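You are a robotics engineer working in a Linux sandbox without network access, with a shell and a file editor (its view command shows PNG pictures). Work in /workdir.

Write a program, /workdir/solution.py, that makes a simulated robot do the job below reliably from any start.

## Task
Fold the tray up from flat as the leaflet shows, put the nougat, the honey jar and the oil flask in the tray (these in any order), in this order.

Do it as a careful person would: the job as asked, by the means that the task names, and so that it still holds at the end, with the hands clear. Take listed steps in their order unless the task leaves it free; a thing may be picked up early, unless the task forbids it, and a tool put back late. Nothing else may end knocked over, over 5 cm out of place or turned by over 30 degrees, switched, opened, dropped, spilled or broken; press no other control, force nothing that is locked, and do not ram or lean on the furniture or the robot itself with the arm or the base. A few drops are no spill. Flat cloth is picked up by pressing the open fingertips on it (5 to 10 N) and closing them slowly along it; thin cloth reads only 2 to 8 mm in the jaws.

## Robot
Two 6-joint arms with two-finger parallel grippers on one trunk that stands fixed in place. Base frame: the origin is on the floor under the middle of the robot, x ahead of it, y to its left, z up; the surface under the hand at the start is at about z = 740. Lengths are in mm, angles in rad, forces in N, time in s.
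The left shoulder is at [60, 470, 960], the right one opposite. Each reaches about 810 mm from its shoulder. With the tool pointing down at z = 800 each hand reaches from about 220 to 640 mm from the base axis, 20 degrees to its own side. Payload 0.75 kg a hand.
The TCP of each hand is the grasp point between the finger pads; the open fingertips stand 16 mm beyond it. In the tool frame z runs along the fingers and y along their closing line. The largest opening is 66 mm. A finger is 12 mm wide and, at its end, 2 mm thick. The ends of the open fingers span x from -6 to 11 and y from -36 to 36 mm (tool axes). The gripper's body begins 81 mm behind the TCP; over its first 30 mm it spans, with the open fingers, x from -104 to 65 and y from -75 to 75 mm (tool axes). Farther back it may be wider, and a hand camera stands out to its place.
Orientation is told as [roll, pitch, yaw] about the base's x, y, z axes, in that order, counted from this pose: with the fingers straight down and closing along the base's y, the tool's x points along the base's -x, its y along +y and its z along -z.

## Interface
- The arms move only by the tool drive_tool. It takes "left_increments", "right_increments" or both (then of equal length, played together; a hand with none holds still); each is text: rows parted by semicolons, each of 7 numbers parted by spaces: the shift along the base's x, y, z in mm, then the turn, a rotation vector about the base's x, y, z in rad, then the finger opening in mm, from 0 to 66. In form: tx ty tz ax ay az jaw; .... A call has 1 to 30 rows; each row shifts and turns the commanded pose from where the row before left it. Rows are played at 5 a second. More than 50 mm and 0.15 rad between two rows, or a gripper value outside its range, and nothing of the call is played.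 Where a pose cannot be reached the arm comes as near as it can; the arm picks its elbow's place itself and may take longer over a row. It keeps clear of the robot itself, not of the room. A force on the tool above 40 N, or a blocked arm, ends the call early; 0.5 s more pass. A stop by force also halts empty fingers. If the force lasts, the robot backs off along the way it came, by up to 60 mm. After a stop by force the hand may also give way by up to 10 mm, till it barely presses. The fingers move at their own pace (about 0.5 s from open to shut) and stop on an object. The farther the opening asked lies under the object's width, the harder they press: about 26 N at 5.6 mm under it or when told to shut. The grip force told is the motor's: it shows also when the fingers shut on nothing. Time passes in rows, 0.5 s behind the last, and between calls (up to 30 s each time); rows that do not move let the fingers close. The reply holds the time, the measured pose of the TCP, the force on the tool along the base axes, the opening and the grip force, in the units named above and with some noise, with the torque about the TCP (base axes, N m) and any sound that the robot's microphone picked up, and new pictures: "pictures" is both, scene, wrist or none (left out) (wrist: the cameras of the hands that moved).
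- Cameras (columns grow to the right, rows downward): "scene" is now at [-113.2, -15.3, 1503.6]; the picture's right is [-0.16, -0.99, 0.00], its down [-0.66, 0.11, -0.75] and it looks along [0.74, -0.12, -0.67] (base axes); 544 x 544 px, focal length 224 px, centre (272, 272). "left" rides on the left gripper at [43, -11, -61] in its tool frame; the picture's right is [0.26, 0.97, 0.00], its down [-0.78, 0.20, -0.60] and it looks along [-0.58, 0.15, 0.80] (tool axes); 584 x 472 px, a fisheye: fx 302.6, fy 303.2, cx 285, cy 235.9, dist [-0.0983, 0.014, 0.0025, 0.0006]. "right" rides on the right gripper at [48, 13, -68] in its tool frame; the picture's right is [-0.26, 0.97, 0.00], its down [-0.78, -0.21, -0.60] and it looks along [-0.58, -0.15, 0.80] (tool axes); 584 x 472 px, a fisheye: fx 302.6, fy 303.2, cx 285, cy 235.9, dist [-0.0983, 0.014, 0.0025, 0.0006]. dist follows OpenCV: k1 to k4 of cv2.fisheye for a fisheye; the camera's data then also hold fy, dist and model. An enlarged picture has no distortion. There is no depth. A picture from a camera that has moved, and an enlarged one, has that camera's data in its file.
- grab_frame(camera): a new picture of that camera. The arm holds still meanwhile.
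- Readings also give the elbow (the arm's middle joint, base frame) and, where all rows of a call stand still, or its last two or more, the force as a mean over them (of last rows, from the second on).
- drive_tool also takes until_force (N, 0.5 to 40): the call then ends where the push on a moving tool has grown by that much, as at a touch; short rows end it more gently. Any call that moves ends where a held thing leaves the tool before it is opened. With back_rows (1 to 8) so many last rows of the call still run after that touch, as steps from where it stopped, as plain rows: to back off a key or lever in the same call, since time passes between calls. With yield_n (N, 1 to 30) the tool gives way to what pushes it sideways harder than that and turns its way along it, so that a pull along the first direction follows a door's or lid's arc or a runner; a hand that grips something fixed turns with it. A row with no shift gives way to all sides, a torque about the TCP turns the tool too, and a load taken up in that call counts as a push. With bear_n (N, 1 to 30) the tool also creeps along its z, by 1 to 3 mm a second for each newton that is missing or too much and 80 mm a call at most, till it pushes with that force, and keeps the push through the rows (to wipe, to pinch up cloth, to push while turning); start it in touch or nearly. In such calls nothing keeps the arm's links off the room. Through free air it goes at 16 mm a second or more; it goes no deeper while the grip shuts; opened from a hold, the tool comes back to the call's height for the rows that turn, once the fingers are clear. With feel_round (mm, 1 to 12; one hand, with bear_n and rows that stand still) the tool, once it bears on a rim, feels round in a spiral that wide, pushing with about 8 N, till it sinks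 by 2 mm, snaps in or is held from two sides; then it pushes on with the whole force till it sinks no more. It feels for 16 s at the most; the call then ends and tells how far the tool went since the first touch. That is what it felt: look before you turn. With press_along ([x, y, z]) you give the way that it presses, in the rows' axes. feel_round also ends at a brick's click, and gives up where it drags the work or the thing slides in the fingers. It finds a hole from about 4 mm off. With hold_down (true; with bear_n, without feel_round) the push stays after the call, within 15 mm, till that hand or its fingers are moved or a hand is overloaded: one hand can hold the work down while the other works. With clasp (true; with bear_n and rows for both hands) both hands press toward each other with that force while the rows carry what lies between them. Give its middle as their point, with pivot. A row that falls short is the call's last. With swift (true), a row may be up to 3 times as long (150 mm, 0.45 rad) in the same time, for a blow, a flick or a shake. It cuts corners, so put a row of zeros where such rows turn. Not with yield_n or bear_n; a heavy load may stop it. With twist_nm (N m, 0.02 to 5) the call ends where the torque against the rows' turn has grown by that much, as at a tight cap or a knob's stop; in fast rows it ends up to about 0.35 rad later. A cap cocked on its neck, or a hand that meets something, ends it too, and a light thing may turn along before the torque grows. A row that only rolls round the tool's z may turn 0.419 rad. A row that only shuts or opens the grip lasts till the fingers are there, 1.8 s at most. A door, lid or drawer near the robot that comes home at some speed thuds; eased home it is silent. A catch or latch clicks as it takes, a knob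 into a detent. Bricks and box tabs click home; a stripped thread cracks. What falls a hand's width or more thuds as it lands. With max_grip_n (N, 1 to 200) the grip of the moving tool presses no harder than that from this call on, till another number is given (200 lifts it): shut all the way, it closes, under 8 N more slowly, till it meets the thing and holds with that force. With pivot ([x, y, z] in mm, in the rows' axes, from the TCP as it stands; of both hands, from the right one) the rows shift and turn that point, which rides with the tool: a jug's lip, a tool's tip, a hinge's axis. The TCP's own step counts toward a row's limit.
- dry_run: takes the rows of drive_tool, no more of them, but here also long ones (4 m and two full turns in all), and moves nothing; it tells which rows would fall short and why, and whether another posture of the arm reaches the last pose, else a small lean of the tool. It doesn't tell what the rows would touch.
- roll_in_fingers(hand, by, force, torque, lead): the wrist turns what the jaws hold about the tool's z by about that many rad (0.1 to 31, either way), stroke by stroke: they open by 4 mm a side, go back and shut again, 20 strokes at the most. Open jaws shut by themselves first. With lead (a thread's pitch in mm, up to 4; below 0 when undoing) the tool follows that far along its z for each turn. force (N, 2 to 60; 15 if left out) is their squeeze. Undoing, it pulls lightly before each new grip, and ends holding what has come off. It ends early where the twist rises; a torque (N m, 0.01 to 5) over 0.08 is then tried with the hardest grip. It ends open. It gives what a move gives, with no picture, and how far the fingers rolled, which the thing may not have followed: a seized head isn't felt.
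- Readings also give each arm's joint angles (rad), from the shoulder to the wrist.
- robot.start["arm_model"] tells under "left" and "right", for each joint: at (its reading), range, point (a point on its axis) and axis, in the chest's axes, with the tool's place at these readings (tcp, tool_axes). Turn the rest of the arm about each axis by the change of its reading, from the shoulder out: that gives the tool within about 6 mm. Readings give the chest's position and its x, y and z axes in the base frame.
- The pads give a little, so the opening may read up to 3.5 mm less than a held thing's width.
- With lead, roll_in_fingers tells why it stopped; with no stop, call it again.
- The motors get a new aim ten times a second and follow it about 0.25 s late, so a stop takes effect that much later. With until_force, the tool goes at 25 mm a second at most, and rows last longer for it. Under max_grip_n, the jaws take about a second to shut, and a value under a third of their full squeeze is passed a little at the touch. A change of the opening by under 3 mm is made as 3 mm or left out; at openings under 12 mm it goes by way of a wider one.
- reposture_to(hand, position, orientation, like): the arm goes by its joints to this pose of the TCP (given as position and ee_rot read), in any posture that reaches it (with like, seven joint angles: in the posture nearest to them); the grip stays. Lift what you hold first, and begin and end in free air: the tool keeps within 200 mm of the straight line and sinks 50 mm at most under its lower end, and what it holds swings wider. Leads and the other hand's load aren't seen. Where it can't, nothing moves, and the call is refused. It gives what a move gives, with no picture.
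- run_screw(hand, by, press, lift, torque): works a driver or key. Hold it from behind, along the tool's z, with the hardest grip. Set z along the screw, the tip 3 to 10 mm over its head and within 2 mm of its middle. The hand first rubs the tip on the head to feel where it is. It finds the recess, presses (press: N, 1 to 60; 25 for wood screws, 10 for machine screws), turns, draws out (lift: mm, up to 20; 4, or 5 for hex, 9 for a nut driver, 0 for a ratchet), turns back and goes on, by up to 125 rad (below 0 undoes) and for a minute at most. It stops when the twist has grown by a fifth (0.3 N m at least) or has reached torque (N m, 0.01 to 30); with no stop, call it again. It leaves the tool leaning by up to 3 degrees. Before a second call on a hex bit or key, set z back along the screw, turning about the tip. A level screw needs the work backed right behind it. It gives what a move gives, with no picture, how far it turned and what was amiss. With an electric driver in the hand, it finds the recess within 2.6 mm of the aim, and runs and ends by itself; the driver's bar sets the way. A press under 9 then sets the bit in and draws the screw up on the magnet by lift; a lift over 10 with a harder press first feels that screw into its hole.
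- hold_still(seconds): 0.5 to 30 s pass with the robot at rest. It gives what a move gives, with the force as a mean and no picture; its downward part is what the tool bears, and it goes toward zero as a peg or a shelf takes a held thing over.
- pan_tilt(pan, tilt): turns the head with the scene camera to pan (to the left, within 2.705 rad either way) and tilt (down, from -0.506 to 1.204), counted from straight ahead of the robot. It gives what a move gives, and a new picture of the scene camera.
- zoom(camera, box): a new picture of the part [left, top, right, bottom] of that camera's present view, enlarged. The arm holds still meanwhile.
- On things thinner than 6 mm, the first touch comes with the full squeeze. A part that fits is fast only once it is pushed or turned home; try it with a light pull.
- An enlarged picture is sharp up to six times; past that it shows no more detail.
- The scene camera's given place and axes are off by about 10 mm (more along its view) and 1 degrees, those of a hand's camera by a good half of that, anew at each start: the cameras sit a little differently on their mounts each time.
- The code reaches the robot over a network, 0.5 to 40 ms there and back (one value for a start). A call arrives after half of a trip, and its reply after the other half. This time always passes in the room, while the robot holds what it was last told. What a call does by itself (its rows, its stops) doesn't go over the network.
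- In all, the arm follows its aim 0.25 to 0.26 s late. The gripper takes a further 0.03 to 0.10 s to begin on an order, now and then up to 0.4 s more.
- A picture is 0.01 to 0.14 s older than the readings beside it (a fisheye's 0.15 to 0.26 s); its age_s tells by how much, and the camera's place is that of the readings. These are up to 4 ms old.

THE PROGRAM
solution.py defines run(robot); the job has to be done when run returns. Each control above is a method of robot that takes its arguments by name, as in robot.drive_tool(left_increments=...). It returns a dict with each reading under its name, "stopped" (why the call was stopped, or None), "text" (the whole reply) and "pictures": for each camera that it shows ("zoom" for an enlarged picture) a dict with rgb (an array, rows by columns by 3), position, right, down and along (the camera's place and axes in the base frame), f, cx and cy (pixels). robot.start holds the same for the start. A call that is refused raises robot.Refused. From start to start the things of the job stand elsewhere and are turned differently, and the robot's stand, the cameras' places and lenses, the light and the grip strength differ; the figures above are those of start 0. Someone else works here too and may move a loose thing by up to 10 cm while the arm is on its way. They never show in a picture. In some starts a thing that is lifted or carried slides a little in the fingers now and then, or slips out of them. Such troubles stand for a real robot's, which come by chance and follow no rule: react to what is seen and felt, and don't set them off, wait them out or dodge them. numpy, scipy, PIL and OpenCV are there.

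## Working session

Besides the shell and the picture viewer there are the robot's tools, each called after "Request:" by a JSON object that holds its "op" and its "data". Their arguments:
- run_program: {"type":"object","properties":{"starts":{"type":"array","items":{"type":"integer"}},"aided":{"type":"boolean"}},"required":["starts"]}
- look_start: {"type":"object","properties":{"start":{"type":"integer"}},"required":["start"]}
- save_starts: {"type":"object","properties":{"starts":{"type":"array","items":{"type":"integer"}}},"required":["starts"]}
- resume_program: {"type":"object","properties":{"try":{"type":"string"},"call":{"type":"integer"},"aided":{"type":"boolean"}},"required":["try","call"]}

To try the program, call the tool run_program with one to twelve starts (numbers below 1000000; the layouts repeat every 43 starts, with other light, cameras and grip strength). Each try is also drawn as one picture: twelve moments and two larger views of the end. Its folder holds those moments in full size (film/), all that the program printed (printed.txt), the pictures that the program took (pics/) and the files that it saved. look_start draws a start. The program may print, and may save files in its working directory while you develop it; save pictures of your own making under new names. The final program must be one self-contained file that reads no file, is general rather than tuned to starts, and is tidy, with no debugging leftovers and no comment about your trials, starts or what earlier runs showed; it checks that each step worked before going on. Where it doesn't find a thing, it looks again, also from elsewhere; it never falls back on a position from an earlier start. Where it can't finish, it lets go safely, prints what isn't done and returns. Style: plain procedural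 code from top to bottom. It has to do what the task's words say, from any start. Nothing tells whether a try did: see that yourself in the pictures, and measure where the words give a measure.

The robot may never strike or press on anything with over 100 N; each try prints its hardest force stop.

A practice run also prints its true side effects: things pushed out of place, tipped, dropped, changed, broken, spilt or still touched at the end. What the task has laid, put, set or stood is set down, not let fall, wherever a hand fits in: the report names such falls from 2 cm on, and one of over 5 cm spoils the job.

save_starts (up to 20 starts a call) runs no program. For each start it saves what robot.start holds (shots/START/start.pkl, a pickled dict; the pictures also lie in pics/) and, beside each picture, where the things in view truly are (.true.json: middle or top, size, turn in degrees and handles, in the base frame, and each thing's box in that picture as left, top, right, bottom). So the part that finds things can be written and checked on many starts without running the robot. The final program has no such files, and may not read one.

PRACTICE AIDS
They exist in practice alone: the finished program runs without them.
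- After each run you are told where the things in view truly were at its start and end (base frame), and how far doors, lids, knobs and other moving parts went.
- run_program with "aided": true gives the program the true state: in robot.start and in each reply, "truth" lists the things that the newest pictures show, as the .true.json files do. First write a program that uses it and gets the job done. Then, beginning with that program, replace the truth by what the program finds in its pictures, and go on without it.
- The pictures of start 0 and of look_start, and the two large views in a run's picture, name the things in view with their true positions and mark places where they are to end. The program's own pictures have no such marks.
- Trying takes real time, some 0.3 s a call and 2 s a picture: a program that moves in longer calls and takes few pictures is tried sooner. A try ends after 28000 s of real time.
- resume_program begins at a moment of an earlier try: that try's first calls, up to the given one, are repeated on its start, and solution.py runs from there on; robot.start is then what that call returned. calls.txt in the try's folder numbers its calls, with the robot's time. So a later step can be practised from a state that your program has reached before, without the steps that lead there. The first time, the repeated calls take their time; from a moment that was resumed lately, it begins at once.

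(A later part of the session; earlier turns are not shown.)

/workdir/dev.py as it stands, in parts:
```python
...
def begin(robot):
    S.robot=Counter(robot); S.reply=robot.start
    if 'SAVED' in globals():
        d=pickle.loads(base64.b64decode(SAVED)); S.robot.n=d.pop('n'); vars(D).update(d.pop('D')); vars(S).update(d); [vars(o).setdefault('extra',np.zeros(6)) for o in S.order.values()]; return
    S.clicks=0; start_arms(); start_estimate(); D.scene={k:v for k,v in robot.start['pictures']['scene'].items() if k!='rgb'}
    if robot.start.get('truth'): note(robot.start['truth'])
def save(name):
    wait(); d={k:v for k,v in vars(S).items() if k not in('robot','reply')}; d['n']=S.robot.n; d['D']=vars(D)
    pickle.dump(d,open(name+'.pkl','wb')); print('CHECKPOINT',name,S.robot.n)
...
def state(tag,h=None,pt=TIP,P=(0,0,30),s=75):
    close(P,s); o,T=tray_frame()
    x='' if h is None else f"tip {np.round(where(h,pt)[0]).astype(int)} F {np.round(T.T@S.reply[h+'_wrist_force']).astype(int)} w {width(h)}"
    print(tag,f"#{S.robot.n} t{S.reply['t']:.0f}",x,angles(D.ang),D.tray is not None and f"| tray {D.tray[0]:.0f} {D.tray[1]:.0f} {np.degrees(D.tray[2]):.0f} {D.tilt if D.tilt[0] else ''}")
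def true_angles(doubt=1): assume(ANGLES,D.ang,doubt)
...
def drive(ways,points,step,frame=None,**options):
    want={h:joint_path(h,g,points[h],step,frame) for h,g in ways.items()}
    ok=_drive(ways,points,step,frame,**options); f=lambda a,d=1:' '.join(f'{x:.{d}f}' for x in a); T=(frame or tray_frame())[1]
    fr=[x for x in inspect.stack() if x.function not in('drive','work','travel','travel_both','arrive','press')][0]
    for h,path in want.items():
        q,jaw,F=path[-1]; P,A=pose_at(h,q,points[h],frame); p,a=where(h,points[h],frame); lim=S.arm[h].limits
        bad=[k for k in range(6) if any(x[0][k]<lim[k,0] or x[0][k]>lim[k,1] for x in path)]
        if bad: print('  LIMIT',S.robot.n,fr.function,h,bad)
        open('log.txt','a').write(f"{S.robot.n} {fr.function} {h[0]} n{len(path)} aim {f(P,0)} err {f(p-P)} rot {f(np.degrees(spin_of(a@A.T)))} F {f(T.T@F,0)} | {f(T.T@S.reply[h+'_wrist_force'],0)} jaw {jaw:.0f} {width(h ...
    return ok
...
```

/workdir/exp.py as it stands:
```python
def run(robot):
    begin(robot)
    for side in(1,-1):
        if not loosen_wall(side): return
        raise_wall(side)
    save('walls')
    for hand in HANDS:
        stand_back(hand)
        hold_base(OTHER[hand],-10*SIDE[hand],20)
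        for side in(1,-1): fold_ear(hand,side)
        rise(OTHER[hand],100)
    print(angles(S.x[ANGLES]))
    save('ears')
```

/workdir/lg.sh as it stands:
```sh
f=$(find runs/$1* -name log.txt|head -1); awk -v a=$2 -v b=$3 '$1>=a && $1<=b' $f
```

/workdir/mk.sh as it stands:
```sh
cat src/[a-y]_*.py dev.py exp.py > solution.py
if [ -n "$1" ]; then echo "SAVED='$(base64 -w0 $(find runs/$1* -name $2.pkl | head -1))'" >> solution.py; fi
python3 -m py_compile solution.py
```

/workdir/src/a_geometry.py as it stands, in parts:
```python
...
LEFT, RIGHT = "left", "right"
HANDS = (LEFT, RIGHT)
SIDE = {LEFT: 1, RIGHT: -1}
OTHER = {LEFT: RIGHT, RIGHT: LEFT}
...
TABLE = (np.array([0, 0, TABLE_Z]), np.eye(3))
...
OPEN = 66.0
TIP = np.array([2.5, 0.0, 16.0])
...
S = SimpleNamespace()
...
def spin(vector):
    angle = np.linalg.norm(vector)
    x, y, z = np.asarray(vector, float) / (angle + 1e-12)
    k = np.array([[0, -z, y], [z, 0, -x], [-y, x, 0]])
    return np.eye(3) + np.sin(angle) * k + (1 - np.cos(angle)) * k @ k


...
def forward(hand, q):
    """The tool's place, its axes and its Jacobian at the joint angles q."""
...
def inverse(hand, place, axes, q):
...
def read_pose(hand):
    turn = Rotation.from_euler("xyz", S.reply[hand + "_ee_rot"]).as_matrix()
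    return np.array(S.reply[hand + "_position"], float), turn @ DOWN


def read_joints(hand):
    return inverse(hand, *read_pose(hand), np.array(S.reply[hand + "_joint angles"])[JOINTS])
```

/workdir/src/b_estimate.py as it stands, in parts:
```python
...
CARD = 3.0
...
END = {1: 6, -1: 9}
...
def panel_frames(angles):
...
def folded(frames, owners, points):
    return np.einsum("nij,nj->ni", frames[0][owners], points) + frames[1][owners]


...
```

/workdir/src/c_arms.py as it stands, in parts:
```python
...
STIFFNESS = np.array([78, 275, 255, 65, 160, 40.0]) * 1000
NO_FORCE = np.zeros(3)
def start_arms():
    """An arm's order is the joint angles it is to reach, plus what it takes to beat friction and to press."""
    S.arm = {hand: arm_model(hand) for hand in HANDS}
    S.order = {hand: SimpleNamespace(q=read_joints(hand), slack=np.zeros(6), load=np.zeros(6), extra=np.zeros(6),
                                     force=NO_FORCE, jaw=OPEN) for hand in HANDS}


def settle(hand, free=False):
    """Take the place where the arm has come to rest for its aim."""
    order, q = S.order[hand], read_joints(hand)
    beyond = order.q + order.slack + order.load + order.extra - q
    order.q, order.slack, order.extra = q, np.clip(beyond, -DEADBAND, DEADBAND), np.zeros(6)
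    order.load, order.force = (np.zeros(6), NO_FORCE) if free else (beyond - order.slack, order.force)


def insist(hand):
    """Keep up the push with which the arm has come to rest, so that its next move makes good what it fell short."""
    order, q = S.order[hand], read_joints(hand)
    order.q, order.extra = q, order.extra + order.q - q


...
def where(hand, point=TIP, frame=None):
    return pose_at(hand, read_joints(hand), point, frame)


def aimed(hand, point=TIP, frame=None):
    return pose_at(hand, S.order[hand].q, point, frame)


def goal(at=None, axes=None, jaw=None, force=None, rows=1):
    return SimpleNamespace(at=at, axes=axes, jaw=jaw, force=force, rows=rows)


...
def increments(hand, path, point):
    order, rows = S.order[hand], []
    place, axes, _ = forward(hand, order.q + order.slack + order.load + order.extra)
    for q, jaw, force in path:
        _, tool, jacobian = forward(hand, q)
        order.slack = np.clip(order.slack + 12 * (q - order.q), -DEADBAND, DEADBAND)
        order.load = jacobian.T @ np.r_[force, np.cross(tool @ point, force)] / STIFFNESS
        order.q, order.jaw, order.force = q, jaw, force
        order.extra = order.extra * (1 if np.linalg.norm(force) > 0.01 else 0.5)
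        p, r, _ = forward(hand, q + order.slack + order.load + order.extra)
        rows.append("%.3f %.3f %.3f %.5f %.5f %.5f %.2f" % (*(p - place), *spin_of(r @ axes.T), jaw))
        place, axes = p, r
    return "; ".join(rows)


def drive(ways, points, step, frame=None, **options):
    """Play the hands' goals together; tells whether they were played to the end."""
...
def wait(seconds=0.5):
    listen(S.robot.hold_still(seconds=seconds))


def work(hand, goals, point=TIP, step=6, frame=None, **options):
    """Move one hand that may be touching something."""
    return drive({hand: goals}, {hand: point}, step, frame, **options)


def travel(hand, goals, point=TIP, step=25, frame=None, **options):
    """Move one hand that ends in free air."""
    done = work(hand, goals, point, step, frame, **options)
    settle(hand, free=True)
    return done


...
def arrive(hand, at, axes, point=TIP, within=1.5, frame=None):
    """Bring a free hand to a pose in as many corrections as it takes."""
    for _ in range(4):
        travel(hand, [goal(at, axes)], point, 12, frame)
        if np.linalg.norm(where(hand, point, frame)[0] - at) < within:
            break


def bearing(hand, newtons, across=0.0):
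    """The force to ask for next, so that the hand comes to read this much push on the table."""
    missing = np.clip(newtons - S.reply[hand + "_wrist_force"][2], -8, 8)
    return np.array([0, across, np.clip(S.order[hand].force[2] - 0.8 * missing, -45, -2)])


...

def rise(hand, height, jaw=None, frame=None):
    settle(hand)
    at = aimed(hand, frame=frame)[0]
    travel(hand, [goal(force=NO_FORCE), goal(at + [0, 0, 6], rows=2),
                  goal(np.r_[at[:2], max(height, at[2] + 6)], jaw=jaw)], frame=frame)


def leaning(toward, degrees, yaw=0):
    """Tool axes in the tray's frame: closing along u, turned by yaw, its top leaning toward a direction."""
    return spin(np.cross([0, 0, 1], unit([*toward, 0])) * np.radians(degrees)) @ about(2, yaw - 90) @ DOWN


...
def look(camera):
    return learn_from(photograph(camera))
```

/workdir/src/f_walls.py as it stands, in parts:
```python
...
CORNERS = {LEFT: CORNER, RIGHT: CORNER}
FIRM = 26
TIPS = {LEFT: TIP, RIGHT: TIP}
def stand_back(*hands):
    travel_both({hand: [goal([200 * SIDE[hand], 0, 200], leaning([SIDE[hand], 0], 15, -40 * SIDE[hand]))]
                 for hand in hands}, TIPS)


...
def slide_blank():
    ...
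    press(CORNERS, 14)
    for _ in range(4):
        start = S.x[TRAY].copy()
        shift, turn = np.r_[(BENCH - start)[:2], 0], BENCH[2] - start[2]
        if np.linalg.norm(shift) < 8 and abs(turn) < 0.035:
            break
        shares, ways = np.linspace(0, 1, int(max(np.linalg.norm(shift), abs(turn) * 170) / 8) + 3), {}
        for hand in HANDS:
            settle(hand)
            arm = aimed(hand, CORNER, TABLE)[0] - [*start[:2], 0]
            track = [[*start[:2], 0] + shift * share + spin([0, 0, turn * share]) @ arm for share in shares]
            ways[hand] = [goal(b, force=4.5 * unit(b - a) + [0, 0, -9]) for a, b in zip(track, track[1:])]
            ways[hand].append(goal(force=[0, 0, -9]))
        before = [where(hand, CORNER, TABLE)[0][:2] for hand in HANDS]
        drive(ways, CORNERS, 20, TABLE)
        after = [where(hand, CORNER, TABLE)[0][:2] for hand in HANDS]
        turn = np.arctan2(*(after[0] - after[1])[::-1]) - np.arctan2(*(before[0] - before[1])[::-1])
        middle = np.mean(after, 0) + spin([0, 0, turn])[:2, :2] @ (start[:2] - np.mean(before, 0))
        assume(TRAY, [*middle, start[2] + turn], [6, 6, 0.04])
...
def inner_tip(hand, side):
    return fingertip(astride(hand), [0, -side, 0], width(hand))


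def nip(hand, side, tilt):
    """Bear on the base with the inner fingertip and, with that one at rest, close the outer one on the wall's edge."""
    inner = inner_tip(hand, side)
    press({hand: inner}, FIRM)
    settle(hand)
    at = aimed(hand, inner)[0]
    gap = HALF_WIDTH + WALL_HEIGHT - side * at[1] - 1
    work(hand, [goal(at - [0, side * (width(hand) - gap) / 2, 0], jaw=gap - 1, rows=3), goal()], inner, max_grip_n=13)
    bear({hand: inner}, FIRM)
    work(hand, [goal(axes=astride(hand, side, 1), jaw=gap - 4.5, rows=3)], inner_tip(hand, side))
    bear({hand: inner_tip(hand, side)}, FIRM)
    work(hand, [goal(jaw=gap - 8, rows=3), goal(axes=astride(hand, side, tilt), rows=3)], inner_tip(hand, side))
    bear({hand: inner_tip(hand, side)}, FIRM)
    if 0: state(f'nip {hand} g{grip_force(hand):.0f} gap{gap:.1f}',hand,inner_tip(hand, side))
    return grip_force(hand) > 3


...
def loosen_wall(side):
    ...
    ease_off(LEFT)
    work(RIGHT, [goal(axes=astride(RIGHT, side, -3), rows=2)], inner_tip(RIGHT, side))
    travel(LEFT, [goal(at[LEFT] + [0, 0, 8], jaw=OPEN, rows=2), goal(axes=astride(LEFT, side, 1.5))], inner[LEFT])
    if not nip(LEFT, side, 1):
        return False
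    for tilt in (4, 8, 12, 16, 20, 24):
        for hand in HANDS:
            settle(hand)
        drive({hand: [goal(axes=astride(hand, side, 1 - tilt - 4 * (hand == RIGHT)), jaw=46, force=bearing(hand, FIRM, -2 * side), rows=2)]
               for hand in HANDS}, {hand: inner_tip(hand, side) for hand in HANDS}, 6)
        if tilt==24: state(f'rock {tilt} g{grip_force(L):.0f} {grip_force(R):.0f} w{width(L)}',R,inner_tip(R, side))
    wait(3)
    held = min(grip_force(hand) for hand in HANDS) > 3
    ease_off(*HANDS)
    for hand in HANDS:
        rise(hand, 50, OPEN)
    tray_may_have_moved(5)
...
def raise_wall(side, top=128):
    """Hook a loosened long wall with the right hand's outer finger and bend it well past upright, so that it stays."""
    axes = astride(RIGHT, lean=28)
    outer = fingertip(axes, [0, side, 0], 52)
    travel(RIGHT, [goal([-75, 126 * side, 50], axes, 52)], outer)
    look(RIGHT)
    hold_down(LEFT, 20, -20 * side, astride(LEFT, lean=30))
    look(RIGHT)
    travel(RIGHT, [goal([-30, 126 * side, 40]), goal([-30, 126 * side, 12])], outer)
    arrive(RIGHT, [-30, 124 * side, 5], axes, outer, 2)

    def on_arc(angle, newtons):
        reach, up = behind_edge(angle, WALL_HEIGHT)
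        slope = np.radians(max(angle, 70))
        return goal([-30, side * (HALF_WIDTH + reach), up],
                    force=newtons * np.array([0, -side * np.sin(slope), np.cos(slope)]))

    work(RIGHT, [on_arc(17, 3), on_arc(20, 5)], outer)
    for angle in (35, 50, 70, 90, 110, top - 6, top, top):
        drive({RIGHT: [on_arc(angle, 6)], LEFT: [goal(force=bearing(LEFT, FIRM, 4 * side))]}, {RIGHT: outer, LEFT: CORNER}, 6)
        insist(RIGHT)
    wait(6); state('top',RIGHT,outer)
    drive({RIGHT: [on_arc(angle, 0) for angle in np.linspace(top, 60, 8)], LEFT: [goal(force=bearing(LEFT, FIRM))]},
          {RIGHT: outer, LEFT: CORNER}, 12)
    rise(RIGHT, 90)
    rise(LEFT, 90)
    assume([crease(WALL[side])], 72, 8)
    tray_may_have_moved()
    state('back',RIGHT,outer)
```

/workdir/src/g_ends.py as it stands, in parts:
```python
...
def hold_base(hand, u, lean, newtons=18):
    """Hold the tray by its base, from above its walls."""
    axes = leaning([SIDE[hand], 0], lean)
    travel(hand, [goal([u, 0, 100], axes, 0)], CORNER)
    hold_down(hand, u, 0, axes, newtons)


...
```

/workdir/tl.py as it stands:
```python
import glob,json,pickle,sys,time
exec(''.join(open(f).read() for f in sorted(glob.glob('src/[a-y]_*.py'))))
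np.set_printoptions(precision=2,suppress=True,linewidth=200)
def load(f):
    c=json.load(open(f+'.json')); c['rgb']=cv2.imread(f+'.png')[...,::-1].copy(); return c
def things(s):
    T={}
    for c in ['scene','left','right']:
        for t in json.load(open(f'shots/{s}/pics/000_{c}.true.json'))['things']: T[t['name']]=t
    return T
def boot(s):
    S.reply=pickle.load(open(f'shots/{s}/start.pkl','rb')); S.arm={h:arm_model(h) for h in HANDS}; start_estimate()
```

Request:
{"op": "resume_program", "data": {"try": "041_start14", "call": 57, "aided": true}}

```text
start 14: the program ran to its end; ended at 228 s after 126 calls; force stops 1, the hardest at 40 N; side effects: none; picture: runs/042_start14/film.png
truly, at the start (base frame, mm): tray middle [375.0, 17.0, 741.0], turned -72.0 degrees; nougat middle [591.0, 193.0, 756.0], turned -134.0 degrees; tray inside top [379.0, 18.0, 743.0], turned -72.0 degrees; honey jar middle [378.0, 412.0, 772.0], turned -175.0 degrees; oil flask middle [362.0, -396.0, 803.0], turned -42.0 degrees; tray front wall middle [287.0, -12.0, 741.0], turned to 0.0 degrees (shut 90.0, open 0.0); tray right front ear middle [333.0, -149.0, 741.0], turned to 0.0 degrees (shut 90.0, open 0.0); tray left wall top middle [321.0, 183.0, 741.0], turned to 0.0 degrees (shut 90.0, open 0.0); tray left inner wall middle [312.0, 211.0, 741.0], turned to 0.0 degrees (shut 90.0, open 0.0); tray left outer wall middle [330.0, 155.0, 741.0], turned to 0.0 degrees (shut 90.0, open 0.0); tray left front ear middle [243.0, 126.0, 741.0], turned to 0.0 degrees (shut 90.0, open 0.0); tray right outer wall middle [421.0, -121.0, 741.0], turned to 0.0 degrees (shut 90.0, open 0.0); tray right wall top middle [430.0, -149.0, 741.0], turned to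 0.0 degrees (shut 90.0, open 0.0); tray left back ear middle [418.0, 183.0, 741.0], turned to 0.0 degrees (shut 90.0, open 0.0); tray right inner wall middle [439.0, -177.0, 741.0], turned to 0.0 degrees (shut 90.0, open 0.0); tray right back ear middle [508.0, -92.0, 741.0], turned to 0.0 degrees (shut 90.0, open 0.0)
truly, at the end (base frame, mm): tray middle [378.0, -2.0, 741.0], turned -88.0 degrees; nougat middle [591.0, 193.0, 756.0], turned -134.0 degrees; tray inside top [382.0, -1.0, 743.0], turned -88.0 degrees; honey jar middle [378.0, 412.0, 772.0], turned -175.0 degrees; oil flask middle [362.0, -396.0, 803.0], turned -42.0 degrees; tray right back ear middle [474.0, -143.0, 748.0], turned to 0.0 degrees (shut 90.0, open 0.0); tray left back ear middle [464.0, 146.0, 748.0], turned to 0.0 degrees (shut 90.0, open 0.0); tray back wall middle [470.0, 1.0, 748.0], turned to 15.0 degrees (shut 90.0, open 0.0); tray right outer wall middle [383.0, -147.0, 742.0], turned to 0.4 degrees (shut 90.0, open 0.0); tray left outer wall middle [373.0, 143.0, 742.0], turned to 0.6 degrees (shut 90.0, open 0.0); tray right wall top middle [384.0, -176.0, 742.0], turned to 0.1 degrees (shut 90.0, open 0.0); tray left wall top middle [372.0, 173.0, 742.0], turned to 0.1 degrees (shut 90.0, open 0.0); tray right inner wall middle [385.0, -206.0, 742.0], turned to -0.0 degrees (shut 90.0, open 0.0); tray left inner wall middle [371.0, 202.0, 743.0], turned to -0.0 degrees (shut 90.0, open 0.0); tray right front ear middle [310.0, -148.0, 766.0], turned to 0.0 degrees (shut 90.0, open 0.0); tray front wall middle [305.0, -4.0, 767.0], turned to 74.1 degrees (shut 90.0, open 0.0)
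truly, parts that move: tray front wall turns from 90 (shut) to 0 (open) degrees: 0 at the start, 0 to 127.3 on the way, 74.1 at the end; tray right front ear turns from 90 (shut) to 0 (open) degrees: 0 at the start, 0 to 0 on the way, 0 at the end; tray left wall top turns from 90 (shut) to 0 (open) degrees: 0 at the start, 0 to 0.2 on the way, 0.1 at the end; tray left inner wall turns from 90 (shut) to 0 (open) degrees: 0 at the start, 0 to 0 on the way, -0 at the end; tray left outer wall turns from 90 (shut) to 0 (open) degrees: 0 at the start, 0 to 0.7 on the way, 0.6 at the end; tray left front ear turns from 90 (shut) to 0 (open) degrees: 0 at the start, 0 to 0 on the way, 0 at the end; tray right outer wall turns from 90 (shut) to 0 (open) degrees: 0 at the start, 0 to 0.5 on the way, 0.4 at the end; tray right wall top turns from 90 (shut) to 0 (open) degrees: 0 at the start, 0 to 0.1 on the way, 0.1 at the end
rock 24 g10 11 w48.8 #103 t117 tip [-77  69   4] F [-1  4 27] w 49.1 N=36 | tray 388 1 92 
loose #108 t125  N=15 | tray 388 0 92 
top #131 t153 tip [-31  42  35] F [-1  7  4] w 52.6 N=127 | tray 388 0 92 
back #135 t159 tip [-30  93  82] F [ 0 -1 -5] w 52.0 N=74 | tray 388 0 92 
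  # 177 stopped stopped in row 2 (right hand): the force on the tool passed its limit at 40 N (the reading
rock 24 g0 1 w46.1 #178 t219 tip [-81 -62   5] F [0 0 1] w 54.0 N=74 F=16 | tray 381 -1 92 
loose #183 t228  N=74 F=15 | tray 378 -2 92
```

```bash
cd /workdir; sh lg.sh 042_start14 138 183 | cut -c1-150
```

```text
141 loosen_wall l n3 aim 75 -57 9 err 0.7 1.3 0.6 rot -0.0 0.4 0.1 F 0 0 0 | -1 -1 2 jaw 66 65.7 0 
142 loosen_wall r n3 aim -75 -57 9 err -0.3 -0.5 0.9 rot -0.1 0.1 0.2 F 0 0 0 | -5 6 3 jaw 66 66.0 0 
143 nip l n3 aim 76 -56 2 err 0.1 0.1 1.4 rot 0.3 -0.0 0.4 F 0 0 -8 | 9 9 24 jaw 66 63.4 0 
144 nip l n4 aim 76 -56 3 err 0.9 -1.0 -0.2 rot -0.4 0.1 -0.5 F 0 0 -8 | 2 -1 15 jaw 62 61.2 0 
145 bear l n1 aim 76 -56 3 err 0.9 -1.1 -0.4 rot -0.5 0.1 -0.4 F 0 0 -14 | 3 3 22 jaw 62 61.2 0 
146 bear l n1 aim 76 -56 3 err 0.8 -1.2 -0.6 rot -0.7 0.2 -0.4 F 0 0 -17 | -0 -2 26 jaw 62 61.2 0 
147 nip l n3 aim 76 -58 3 err 0.9 -1.1 -0.7 rot 0.0 -0.0 0.1 F 0 0 -17 | -5 -8 16 jaw 58 60.1 5 
148 bear l n1 aim 76 -58 3 err 0.9 -1.1 -0.6 rot -0.4 0.1 0.3 F 0 0 -23 | -7 -8 19 jaw 58 60.1 6 
149 bear l n1 aim 76 -58 3 err 0.9 -1.1 -0.6 rot -0.4 0.1 0.4 F 0 0 -29 | -7 -8 26 jaw 58 60.1 5 
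150 nip l n6 aim 76 -58 3 err 0.8 -0.8 -0.5 rot 0.2 0.2 0.5 F 0 0 -29 | -5 -8 28 jaw 55 59.7 13 
151 nip r n3 aim -75 -57 2 err 0.9 -1.2 1.1 rot -0.4 -0.2 -0.3 F 0 0 -8 | -1 1 9 jaw 66 65.8 0 
152 bear r n1 aim -74 -59 3 err 0.1 -0.1 -0.3 rot 0.0 -0.1 -0.6 F 0 0 -14 | 4 -8 14 jaw 66 65.7 0 
153 bear r n1 aim -74 -59 3 err 0.1 0.1 -0.4 rot 0.1 -0.1 -0.8 F 0 0 -21 | 2 -3 19 jaw 66 65.4 0 
154 bear r n1 aim -74 -59 3 err 0.1 0.4 -0.5 rot 0.3 -0.2 -1.0 F 0 0 -26 | 4 -7 23 jaw 66 65.3 0 
155 bear r n1 aim -74 -59 3 err 0.1 0.2 -0.5 rot 0.2 -0.3 -1.2 F 0 0 -28 | 9 -11 28 jaw 66 65.5 0 
156 nip r n4 aim -74 -56 3 err -0.1 0.1 0.2 rot -0.6 -0.1 -0.9 F 0 0 -28 | 11 -11 17 jaw 59 60.3 0 
157 bear r n1 aim -74 -56 3 err -0.2 0.1 0.1 rot -0.6 -0.3 -1.0 F 0 0 -35 | 9 -10 24 jaw 59 60.3 0 
158 nip r n3 aim -74 -59 3 err -0.4 0.3 0.2 rot 0.1 -0.5 -2.0 F 0 0 -35 | 5 -4 22 jaw 56 59.8 11 
159 bear r n1 aim -74 -59 3 err -0.5 0.4 0.1 rot 0.1 -0.5 -2.0 F 0 0 -37 | 4 -2 24 jaw 56 59.7 11 
160 nip r n6 aim -74 -59 3 err -0.5 0.6 0.1 rot 0.2 -0.3 -2.1 F 0 0 -37 | 4 -4 27 jaw 52 59.7 13 
161 ease_off l n4 aim 72 -89 7 err 0.6 -0.9 0.1 rot 0.3 0.1 0.6 F 0 0 0 | 1 1 9 jaw 64 63.2 0 
162 loosen_wall r n2 aim -74 -59 3 err -0.7 0.8 0.1 rot 0.5 -0.2 -2.0 F 0 0 -37 | 10 -14 28 jaw 52 59.5 12 
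163 loosen_wall l n4 aim 75 -57 8 err 0.5 3.5 -4.8 rot 0.5 -0.5 -0.2 F 0 0 0 | 5 8 2 jaw 66 66.0 0 
164 nip l n3 aim 76 -54 2 err -0.7 -0.6 0.5 rot 0.2 0.4 0.3 F 0 0 -8 | 10 10 20 jaw 66 66.0 0 
165 bear l n1 aim 75 -54 3 err -0.1 -0.1 -0.0 rot 0.0 -0.0 0.1 F 0 0 -13 | 2 -0 28 jaw 66 66.0 0 
166 nip l n4 aim 75 -53 3 err 0.1 -0.6 0.1 rot 0.0 0.1 0.6 F 0 0 -13 | -3 -5 15 jaw 63 66.0 0 
167 bear l n1 aim 75 -53 3 err -0.0 -0.5 0.1 rot 0.0 0.1 0.7 F 0 0 -19 | 1 1 20 jaw 63 65.9 0 
168 bear l n1 aim 75 -53 3 err -0.0 -0.5 0.1 rot 0.0 0.1 0.7 F 0 0 -25 | -3 -3 24 jaw 63 65.9 0 
169 bear l n1 aim 75 -53 3 err -0.0 -0.5 0.1 rot 0.0 0.1 0.7 F 0 0 -27 | -2 -2 24 jaw 63 65.9 0 
170 nip l n3 aim 75 -54 3 err 0.2 0.1 0.1 rot 0.4 0.1 1.1 F 0 0 -27 | -6 -5 27 jaw 60 63.3 9 
171 nip l n6 aim 75 -55 3 err 0.1 0.4 0.2 rot 0.4 0.1 1.1 F 0 0 -27 | -6 -6 26 jaw 56 63.1 13 
172 loosen_wall l n2 aim 75 -54 3 err -0.1 0.4 -0.1 rot 0.8 0.3 1.2 F -0 2 -27 | -5 -9 27 jaw 46 62.9 12 
172 loosen_wall r n2 aim -76 -58 3 err 0.2 0.4 0.1 rot 0.4 -0.6 -1.9 F -0 2 -37 | 11 -15 25 jaw 46 59.1 12 
173 loosen_wall l n2 aim 75 -54 3 err 0.2 0.4 0.0 rot 0.9 0.1 1.4 F -0 2 -25 | -5 -7 25 jaw 46 62.7 12 
173 loosen_wall r n2 aim -75 -58 3 err -0.2 0.1 0.1 rot 0.6 -0.6 -1.8 F -0 2 -38 | 11 -17 25 jaw 46 58.8 11 
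174 loosen_wall l n2 aim 75 -54 3 err -0.3 0.5 0.1 rot 0.8 0.6 1.2 F -0 2 -26 | -5 -8 24 jaw 46 62.1 13 
174 loosen_wall r n2 aim -76 -58 3 err -0.9 -0.2 -0.2 rot 0.1 -0.6 -0.9 F -0 2 -38 | 12 -15 26 jaw 46 57.2 13 
175 loosen_wall l n2 aim 75 -54 3 err -0.2 0.4 0.0 rot 0.8 0.3 1.1 F -0 2 -28 | -7 -10 25 jaw 46 61.6 12 
175 loosen_wall r n2 aim -77 -59 3 err -2.7 -2.1 -0.4 rot -1.1 0.3 1.2 F -0 2 -38 | 11 -16 21 jaw 46 52.0 11 
176 loosen_wall l n2 aim 74 -54 3 err 0.1 0.2 0.2 rot 1.0 0.5 1.1 F -0 2 -29 | -5 -7 29 jaw 46 61.2 10 
176 loosen_wall r n2 aim -79 -63 3 err -1.1 0.3 -1.0 rot -0.5 0.0 1.1 F -0 2 -42 | 13 -17 28 jaw 46 50.7 10 
177 loosen_wall l n2 aim 75 -54 3 err 2.9 -2.5 -0.8 rot -0.4 -0.1 -0.3 F -0 2 -26 | -0 -1 -1 jaw 46 46.1 0 STOP
177 loosen_wall r n2 aim -80 -63 3 err -1.2 0.2 3.2 rot -0.4 -0.2 0.6 F -0 2 -40 | 0 0 1 jaw 46 54.0 1 STOP
180 ease_off l n4 aim 73 -84 16 err -1.0 0.3 0.0 rot 0.0 0.2 -0.1 F 0 0 0 | 1 -0 0 jaw 50 49.9 0 
180 ease_off r n4 aim -76 -84 19 err 1.0 1.5 -0.3 rot 0.0 0.1 0.2 F 0 0 0 | -1 1 -0 jaw 55 54.9 0 
181 rise l n5 aim 72 -84 50 err 0.5 -0.1 -6.6 rot 0.5 -0.7 -0.1 F 0 0 0 | 0 1 -4 jaw 66 65.9 0 
182 rise r n4 aim -75 -83 50 err -1.2 2.5 -10.1 rot 0.8 0.5 0.2 F 0 0 0 | 4 -4 -4 jaw 66 65.9 0 
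```

```bash
cd /workdir; cat > t5.py <<'E'
exec(open('tl.py').read())
def calls(f):
    F=open(f,'rb'); out=[]
    while True:
        try: out.append(pickle.load(F))
        except EOFError: return out
def records(s,run):
    boot(s); C=calls(f'runs/{run}_start{s}/calls.pkl')
    cmd={h:list(read_pose(h)) for h in HANDS}; rec={h:[] for h in HANDS}
    for n,k,a,out in C:
        if k!='drive_tool' and k!='hold_still': continue
        S.reply=out
        if out['stopped']: break
        for h in HANDS:
            if h+'_increments' in a:
                for row in a[h+'_increments'].split(';'):
                    r=np.array(row.split(),float); cmd[h][0]=cmd[h][0]+r[:3]; cmd[h][1]=spin(r[3:6])@cmd[h][1]
            q=read_joints(h); qc=inverse(h,*cmd[h],q); J=forward(h,q)[2]
            rec[h].append(dict(n=n,k=k,moved=h+'_increments' in a,t=out['t'],q=q,e=qc-q,J=J,F=np.array(out[h+'_wrist_force']),T=1000*np.array(out[h+'_ft_torque']),z=where(h,TIP,TABLE)[0][2]))
    return rec
if __name__=='__main__':
  for s in(14,6,28):
    rec=records(s,'041')
    for h in HANDS:
        R=rec[h]
        for name in('pinv3','first3','full'):
            A=[];y=[]
            for a,b in zip(R,R[1:]):
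                if abs(b['q']-a['q']).max()>.04 or not b['moved']: continue
                J=b['J']; de=b['e']-a['e']; dT=b['T']-a['T']
                P={'pinv3':np.linalg.pinv(J[:3].T),'first3':np.c_[np.linalg.inv(J[:3,:3].T),np.zeros((3,3))],'full':np.linalg.inv(J.T)[:3]}[name]
                A.append(-P*de*1000); y.append(b['F']-a['F']+(0 if name=='full' else P@J[3:].T@dT))
            A=np.vstack(A); y=np.concatenate(y); K=np.linalg.lstsq(A,y,rcond=1e-6)[0]
            print(s,h,name,len(y)//3,K.round(0),'res',(y-A@K).reshape(-1,3).std(0),'of',y.reshape(-1,3).std(0))
        d=np.array([b['F']-a['F'] for a,b in zip(R,R[1:]) if not b['moved'] and not a['moved'] and abs(b['q']-a['q']).max()<.002]); print('  noise',d.std(0)/1.41)
E
python3 t5.py
```

```text
14 left pinv3 69 [     85.     205.     180.     158.     209. -133216.] res [1.98 1.9  2.85] of [3.25 3.48 7.31]
14 left first3 69 [ 84. 154. 129.   0.   0.   0.] res [2.83 3.1  3.12] of [3.37 3.56 7.28]
14 left full 69 [  86.  138.  105.  -61. -129.   13.] res [2.4  2.43 3.02] of [3.62 3.57 7.34]
  noise [0.54 0.66 0.64]
14 right pinv3 40 [   70.   161.   144.   153.    58. 63029.] res [2.63 2.43 3.16] of [3.65 3.35 6.62]
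14 right first3 40 [ 48. 116.  89.   0.   0.   0.] res [2.76 2.84 3.61] of [3.73 3.43 6.62]
14 right full 40 [ 22. 100.  73. -69. -66.  28.] res [3.19 2.69 3.42] of [3.92 3.46 6.64]
  noise [0.46 0.53 0.45]
6 left pinv3 58 [     26.     212.     202.     301.     211. -111477.] res [2.07 2.2  2.78] of [3.15 3.14 6.62]
6 left first3 58 [ 33. 125. 104.   0.   0.   0.] res [2.91 3.33 3.53] of [3.32 3.27 6.63]
6 left full 58 [  34.  113.  100.  -46. -117.   15.] res [2.34 2.62 3.58] of [3.67 3.33 6.63]
  noise [0.63 0.57 0.49]
6 right pinv3 29 [   29.   160.   126.   -79.   217. 14986.] res [2.39 2.33 3.52] of [3.08 3.2  5.87]
6 right first3 29 [ 43. 111.  49.   0.   0.   0.] res [3.1  3.17 3.62] of [3.17 3.26 5.85]
6 right full 29 [  30.  104.   69.  -36. -164.   12.] res [2.75 2.69 3.97] of [3.38 3.28 5.9 ]
  noise [0.47 0.58 0.62]
28 left pinv3 48 [   80.   239.   196.   142.   236. 82929.] res [1.91 1.69 2.78] of [2.85 3.3  7.35]
28 left first3 48 [ 52. 158.  83.   0.   0.   0.] res [2.72 2.94 3.65] of [3.06 3.43 7.38]
28 left full 48 [ 57. 139.  80. -76. -84.  15.] res [2.64 2.35 4.09] of [3.43 3.52 7.37]
  noise [0.69 0.67 0.61]
28 right pinv3 31 [    60.    189.    163.     91.    223. 144432.] res [1.86 1.91 3.26] of [3.14 3.78 5.93]
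28 right first3 31 [108. 129.  85.   0.   0.   0.] res [2.21 2.59 3.68] of [3.18 3.83 5.88]
28 right full 31 [110. 113.  89. -78. -32.  49.] res [2.24 2.33 3.7 ] of [3.31 3.84 5.96]
  noise [0.58 0.5  0.53]
```

```bash
cd /workdir; cat > t6.py <<'E'
exec(open('t5.py').read().split("if __name__")[0])
for s in(14,6,28):
    rec=records(s,'041'); fn={}
    for line in open(f'runs/041_start{s}/log.txt'):
        w=line.split(); fn[int(w[0]),w[2]]=(w[1],line)
    for h in HANDS:
        R=rec[h]; A=[];y=[];E=[]
        for a,b in zip(R,R[1:]):
            dq=b['q']-a['q']
            if not b['moved'] or b['z']<8 or abs(dq[:5]).min()<.008 or ' F 0 0 0 ' not in fn[b['n'],h[0]][1] or fn[b['n'],h[0]][0] in('rise','hold_down','ease_off'): continue
            P=np.linalg.pinv(b['J'][:3].T)
            A.append(np.c_[-(P*np.sign(dq)*1000)[:,:5],np.eye(3)]); y.append(b['F'])
        A=np.vstack(A); y=np.concatenate(y); K=np.linalg.lstsq(A,y,rcond=1e-6)[0]
        print(s,h,len(y)//3,K.round(2),'res',(y-A@K).reshape(-1,3).std(0),'of',y.reshape(-1,3).std(0))
E
python3 t6.py
```

```text
14 left 9 [ 0.07  0.43  2.12 -0.03  1.81 -0.84  1.26  0.58] res [1.72 1.5  1.43] of [3.41 3.17 2.21]
14 right 12 [ 0.25  0.75  1.28  0.13  0.24 -1.63 -0.91 -0.2 ] res [2.77 2.35 1.88] of [4.02 3.6  2.15]
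6 left 8 [ 0.35  0.35  2.92  2.8   1.34 -1.06  1.24  0.87] res [2.94 2.05 1.42] of [4.61 3.32 1.36]
6 right 12 [ 0.03  0.75  1.27  0.12  0.73  0.88  0.6  -0.02] res [1.25 1.31 1.68] of [2.4  3.2  2.49]
28 left 7 [ 0.34 -0.02  2.62  1.37  1.48 -1.88  2.    1.48] res [1.03 1.24 1.18] of [3.25 2.65 1.76]
28 right 9 [ 0.23  0.64  2.39  0.93  1.34  0.01 -0.66  0.36] res [2.01 1.98 1.56] of [3.59 3.77 2.34]
```

```bash
cd /workdir; python3 - <<'E'
s=open('src/c_arms.py').read()
a=s.index('def bearing('); b=s.index('def rise(')
s=s[:a]+'''def feel(hand):
    """Trim the push of a hand that bears on the table by what it reads; tells whether it was about right."""
    order = S.order[hand]
    excess = S.reply[hand + "_wrist_force"] + order.force
    sideways = excess[:2] * max(0, 1 - 6 / (np.linalg.norm(excess[:2]) + 1e-9))
    order.trim = np.clip(order.trim + np.clip(np.r_[0.5 * sideways, 0.8 * excess[2]], -7, 7), -25, 25)
    return abs(excess[2]) < 2.5 and np.linalg.norm(sideways) < 4


def bear(points):
    for _ in range(5):
        if all([feel(hand) for hand in points]):
            break
        drive({hand: [goal()] for hand in points}, points, 4)


def press(points, newtons, height=CARD):
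    """Set the fingertips, which hover just above the card, down on it and bear on it."""
    drive({hand: [goal(np.r_[aimed(hand, point)[0][:2], height - 1], rows=2), goal(force=[0, 0, -0.3 * newtons])]
           for hand, point in points.items()}, points, 4)
    for hand in points:
        settle(hand)
        S.order[hand].force, S.order[hand].trim = np.array([0, 0, -newtons]), np.array([0, 0, 0.7 * newtons])
    bear(points)


'''+s[b:]
s=s.replace("force=NO_FORCE, jaw=OPEN)","force=NO_FORCE, trim=NO_FORCE, jaw=OPEN)")
s=s.replace('''        order.load = jacobian.T @ np.r_[force, np.cross(tool @ point, force)] / STIFFNESS
''','''        order.trim = order.trim * min(1, np.linalg.norm(force) / (np.linalg.norm(order.force) + 1e-6))
        push = force + order.trim
        order.load = jacobian.T @ np.r_[push, np.cross(tool @ point, push)] / STIFFNESS
''')
open('src/c_arms.py','w').write(s)
s=open('src/f_walls.py').read()
s=s.replace("bear({hand: inner}, FIRM)","bear({hand: inner})").replace("bear({hand: inner_tip(hand, side)}, FIRM)","bear({hand: inner_tip(hand, side)})")
s=s.replace("force=bearing(hand, FIRM, -2 * side)","force=[0, -2 * side, -FIRM]").replace("            settle(hand)\n        drive({hand: [goal(axes=astride","            settle(hand)\n            feel(hand)\n        drive({hand: [goal(axes=astride")
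s=s.replace("bearing(LEFT, FIRM, 4 * side)","[0, 4 * side, -FIRM]").replace("bearing(LEFT, FIRM)","[0, 0, -FIRM]").replace("        insist(RIGHT)\n","        insist(RIGHT)\n        feel(LEFT)\n").replace("FIRM = 26","FIRM = 25")
open('src/f_walls.py','w').write(s)
s=open('dev.py').read()
s=s.replace("vars(o).setdefault('extra',np.zeros(6))","vars(o).setdefault('trim',np.zeros(3))").replace("'arrive','press')","'arrive','press','bear')").replace("F {f(T.T@F,0)} |","F {f(T.T@F,0)} {f(T.T@S.order[h].trim,0) if F.any() else ''}|")
open('dev.py','w').write(s)
E
sh mk.sh 041_start14 cal
```

```text
(no output)
```

Request:
{"op": "resume_program", "data": {"try": "041_start14", "call": 57, "aided": true}}

```text
start 14: the program ran to its end; ended at 353 s after 232 calls; force stops 0; side effects: none; picture: runs/043_start14/film.png
truly, at the start (base frame, mm): tray middle [375.0, 17.0, 741.0], turned -72.0 degrees; nougat middle [591.0, 193.0, 756.0], turned -134.0 degrees; tray inside top [379.0, 18.0, 743.0], turned -72.0 degrees; honey jar middle [378.0, 412.0, 772.0], turned -175.0 degrees; oil flask middle [362.0, -396.0, 803.0], turned -42.0 degrees; tray front wall middle [287.0, -12.0, 741.0], turned to 0.0 degrees (shut 90.0, open 0.0); tray right front ear middle [333.0, -149.0, 741.0], turned to 0.0 degrees (shut 90.0, open 0.0); tray left wall top middle [321.0, 183.0, 741.0], turned to 0.0 degrees (shut 90.0, open 0.0); tray left inner wall middle [312.0, 211.0, 741.0], turned to 0.0 degrees (shut 90.0, open 0.0); tray left outer wall middle [330.0, 155.0, 741.0], turned to 0.0 degrees (shut 90.0, open 0.0); tray left front ear middle [243.0, 126.0, 741.0], turned to 0.0 degrees (shut 90.0, open 0.0); tray right outer wall middle [421.0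, -121.0, 741.0], turned to 0.0 degrees (shut 90.0, open 0.0); tray right wall top middle [430.0, -149.0, 741.0], turned to 0.0 degrees (shut 90.0, open 0.0); tray left back ear middle [418.0, 183.0, 741.0], turned to 0.0 degrees (shut 90.0, open 0.0); tray right inner wall middle [439.0, -177.0, 741.0], turned to 0.0 degrees (shut 90.0, open 0.0); tray right back ear middle [508.0, -92.0, 741.0], turned to 0.0 degrees (shut 90.0, open 0.0)
truly, at the end (base frame, mm): tray middle [386.0, 3.0, 741.0], turned -89.0 degrees; nougat middle [591.0, 193.0, 756.0], turned -134.0 degrees; tray inside top [390.0, 3.0, 743.0], turned -89.0 degrees; honey jar middle [378.0, 412.0, 772.0], turned -175.0 degrees; oil flask middle [362.0, -396.0, 803.0], turned -42.0 degrees; tray right back ear middle [438.0, -113.0, 776.0], turned to 85.8 degrees (shut 90.0, open 0.0); tray back wall middle [463.0, 5.0, 766.0], turned to 67.8 degrees (shut 90.0, open 0.0); tray front wall middle [309.0, 1.0, 766.0], turned to 66.1 degrees (shut 90.0, open 0.0); tray right outer wall middle [390.0, -142.0, 742.0], turned to 0.0 degrees (shut 90.0, open 0.0); tray left back ear middle [432.0, 121.0, 776.0], turned to 85.9 degrees (shut 90.0, open 0.0); tray right wall top middle [391.0, -172.0, 742.0], turned to 0.1 degrees (shut 90.0, open 0.0); tray right front ear middle [339.0, -117.0, 776.0], turned to 82.3 degrees (shut 90.0, open 0.0); tray left front ear middle [333.0, 119.0, 777.0], turned to 85.5 degrees (shut 90.0, open 0.0); tray right inner wall middle [391.0, -202.0, 742.0], turned to -0.0 degrees (shut 90.0, open 0.0); tray left outer wall middle [382.0, 148.0, 742.0], turned to 0.3 degrees (shut 90.0, open 0.0); tray left wall top middle [382.0, 177.0, 742.0], turned to 0.1 degrees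 (shut 90.0, open 0.0)
truly, parts that move: tray front wall turns from 90 (shut) to 0 (open) degrees: 0 at the start, 0 to 128.7 on the way, 66.1 at the end; tray right front ear turns from 90 (shut) to 0 (open) degrees: 0 at the start, -0.1 to 145.2 on the way, 82.3 at the end; tray left wall top turns from 90 (shut) to 0 (open) degrees: 0 at the start, 0 to 0.2 on the way, 0.1 at the end; tray left inner wall turns from 90 (shut) to 0 (open) degrees: 0 at the start, 0 to 0 on the way, -0 at the end; tray left outer wall turns from 90 (shut) to 0 (open) degrees: 0 at the start, 0 to 0.5 on the way, 0.3 at the end; tray left front ear turns from 90 (shut) to 0 (open) degrees: 0 at the start, 0 to 145.3 on the way, 85.5 at the end; tray right outer wall turns from 90 (shut) to 0 (open) degrees: 0 at the start, 0 to 0.1 on the way, 0 at the end; tray right wall top turns from 90 (shut) to 0 (open) degrees: 0 at the start, 0 to 0.1 on the way, 0.1 at the end
rock 24 g11 10 w49.1 #103 t103 tip [-76  68   3] F [-1  3 25] w 49.7 N=34 | tray 388 1 92 
loose #108 t111  N=14 | tray 389 -1 92 
top #131 t140 tip [-31  42  35] F [-2  6  4] w 52.1 N=128 | tray 389 0 92 
back #135 t146 tip [-29  93  83] F [ 0  0 -4] w 51.6 N=75 | tray 389 0 92 
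rock 24 g12 11 w48.9 #177 t191 tip [-75 -69   3] F [ 5 -6 25] w 49.4 N=75 F=35 | tray 390 0 92 
loose #182 t198  N=75 F=15 | tray 386 0 92 
top #208 t229 tip [-31 -40  35] F [ 0 -3  4] w 52.5 N=75 F=129 | tray 386 -1 91 
back #212 t235 tip [-30 -98  85] F [ 1 -2 -4] w 52.3 N=75 F=75 | tray 386 0 91 
CHECKPOINT walls 213
ear #229 t266 tip [87 56 56] F [-3 -3 -2] w 0.0 N=67 F=75 LN=145 | tray 387 2 91 
ear done #232 t269  N=66 F=75 LN=86 | tray 387 2 91 
ear #244 t288 tip [ 88 -56  56] F [-2 -1 -2] w 0.0 N=66 F=67 LN=86 LF=146 | tray 387 3 91 
ear done #247 t291  N=66 F=67 LN=86 LF=86 | tray 387 3 91 
ear #267 t323 tip [-91  56  56] F [ 3 -5 -3] w 0.0 N=66 F=67 LN=86 LF=86 RN=141 | tray 387 2 91 
ear done #270 t326  N=66 F=67 LN=86 LF=86 RN=82 | tray 387 2 91 
ear #284 t347 tip [-91 -55  55] F [ 3 -5 -2] w 0.0 N=66 F=68 LN=86 LF=86 RN=82 RF=145 | tray 387 2 91 
ear done #287 t350  N=66 F=68 LN=86 LF=86 RN=82 RF=86 | tray 387 2 91 
N=72 F=75 LN=88 LF=88 RN=88 RF=88
CHECKPOINT ears 289
```

```bash
cd /workdir; cat mont.py; ls runs/043_start14/pics | grep zoom.png | tr '\n' ' '; python3 mont.py tmp/m.png 3 0.6 $(ls runs/043_start14/pics/*zoom.png | sed -n '8,11p;15,16p')
```

```text
import sys,cv2,numpy as np
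def mont(files,out,cols=2,scale=1.0,labels=None):
    ims=[cv2.imread(f) if isinstance(f,str) else f for f in files]
    ims=[cv2.resize(i,None,fx=scale,fy=scale,interpolation=cv2.INTER_AREA if scale<1 else cv2.INTER_CUBIC) for i in ims]
    h=max(i.shape[0] for i in ims); w=max(i.shape[1] for i in ims)
    rows=(len(ims)+cols-1)//cols
    M=np.zeros((rows*h,cols*w,3),np.uint8)
    for k,i in enumerate(ims):
        r,c=divmod(k,cols); M[r*h:r*h+i.shape[0],c*w:c*w+i.shape[1]]=i
        lab=labels[k] if labels else (files[k].split('/')[-1][:-4] if isinstance(files[k],str) else '')
        cv2.putText(M,lab,(c*w+3,r*h+14),0,0.45,(0,255,255),1)
    cv2.imwrite(out,M)
if __name__=='__main__':
    mont(sys.argv[4:],sys.argv[1],int(sys.argv[2]),float(sys.argv[3]))
122_zoom.png 128_zoom.png 155_zoom.png 160_zoom.png 207_zoom.png 213_zoom.png 241_zoom.png 246_zoom.png 265_zoom.png 268_zoom.png 282_zoom.png 285_zoom.png 307_zoom.png 310_zoom.png 325_zoom.png 328_zoom.png 
```

View /workdir/tmp/m.png

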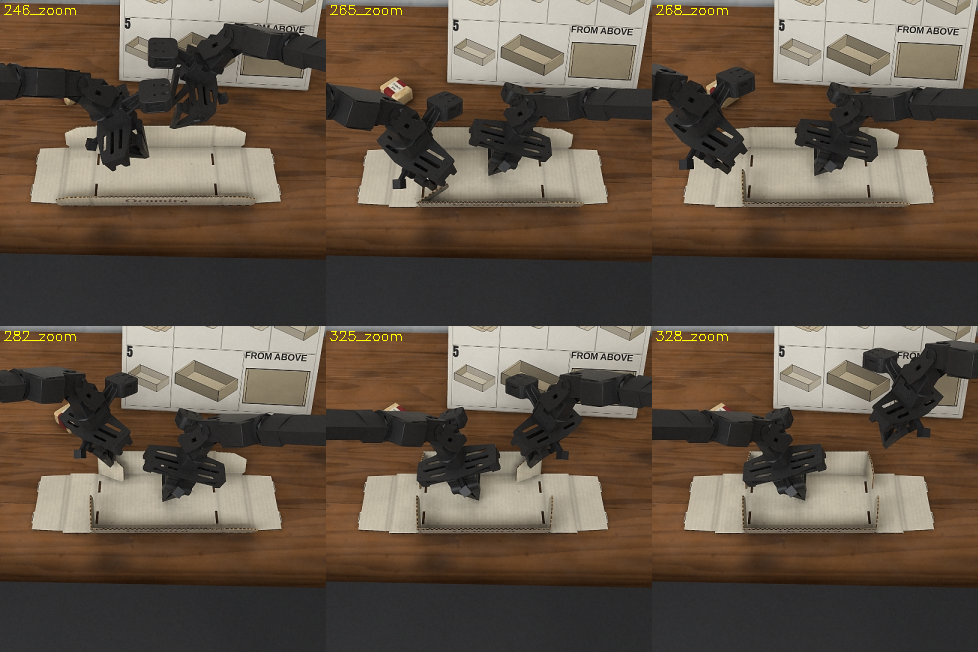

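```bash
cd /workdir; cat >> src/g_ends.py <<'E'


def on_flap(end, outer, curl, radius=38, clear=0.0):
    """A point behind an end's inner wall, with the outer wall at one angle and the two creases above it curled."""
    angles = np.zeros(12)
    angles[END[end]:END[end] + 3] = outer, curl / 2, curl / 2
    return folded(panel_frames(angles), [END[end] + 2], np.array([[(178.1 + radius) * end, 0, -clear]]))[0]


def lift_flap(hand):
    """Work a slanting fingertip under an end's flat flap and curl it up, so that it stays standing."""
    end, axes = SIDE[hand], leaning([SIDE[hand], 0], 45)
    tip = TIP + [0, np.sign(axes[0, 1]) * end * 18, 0]
    travel(hand, [goal([240 * end, 0, 100], axes, 35), goal([240 * end, 0, 35])], tip)
    look(hand)
    arrive(hand, [238 * end, 0, 7], axes, tip, 2)
    work(hand, [goal([238 * end, 0, 0], rows=2), goal(force=[0, 0, -2])], tip)
    state('down',hand,tip,(150*end,0,30))
    work(hand, [goal([228 * end, 0, 0.5], force=[-3 * end, 0, -1], rows=3), goal(force=[-7 * end, 0, 0], rows=2)], tip)
    state('in',hand,tip,(150*end,0,30))
    work(hand, [goal([226 * end, 0, 6], force=[-7 * end, 0, 2], rows=3)], tip)
    state('up',hand,tip,(150*end,0,30))
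    work(hand, [goal([212 * end, 0, 12], force=[-4 * end, 0, 2], rows=4)], tip)
    state('under',hand,tip,(150*end,0,30))
    for share in np.linspace(0.25, 1, 4):
        work(hand, [goal(on_flap(end, 80 * s, 65 * s ** 1.5, 36), force=NO_FORCE) for s in share + np.linspace(-0.1, 0, 3)], tip)
        state(f'curl {80*share:.0f} {65*share**1.5:.0f}',hand,tip,(150*end,0,30))
    wait(4)
    travel(hand, [goal(on_flap(end, 80 * s, 65 * s ** 1.5, 36 + 30 * (1 - s))) for s in np.linspace(1, 0.35, 8)], tip, 12)
    travel(hand, [goal([240 * end, 0, 120])], tip)
    state('released',hand,tip,(150*end,0,30))
E
cat > exp.py <<'E'
def run(robot):
    begin(robot)
    true_angles(3)
    hand=L
    stand_back(hand)
    hold_base(OTHER[hand],-20*SIDE[hand],15,20)
    lift_flap(hand)
    save('flap')
E
sh mk.sh 043_start14 ears
```

```text
(no output)
```

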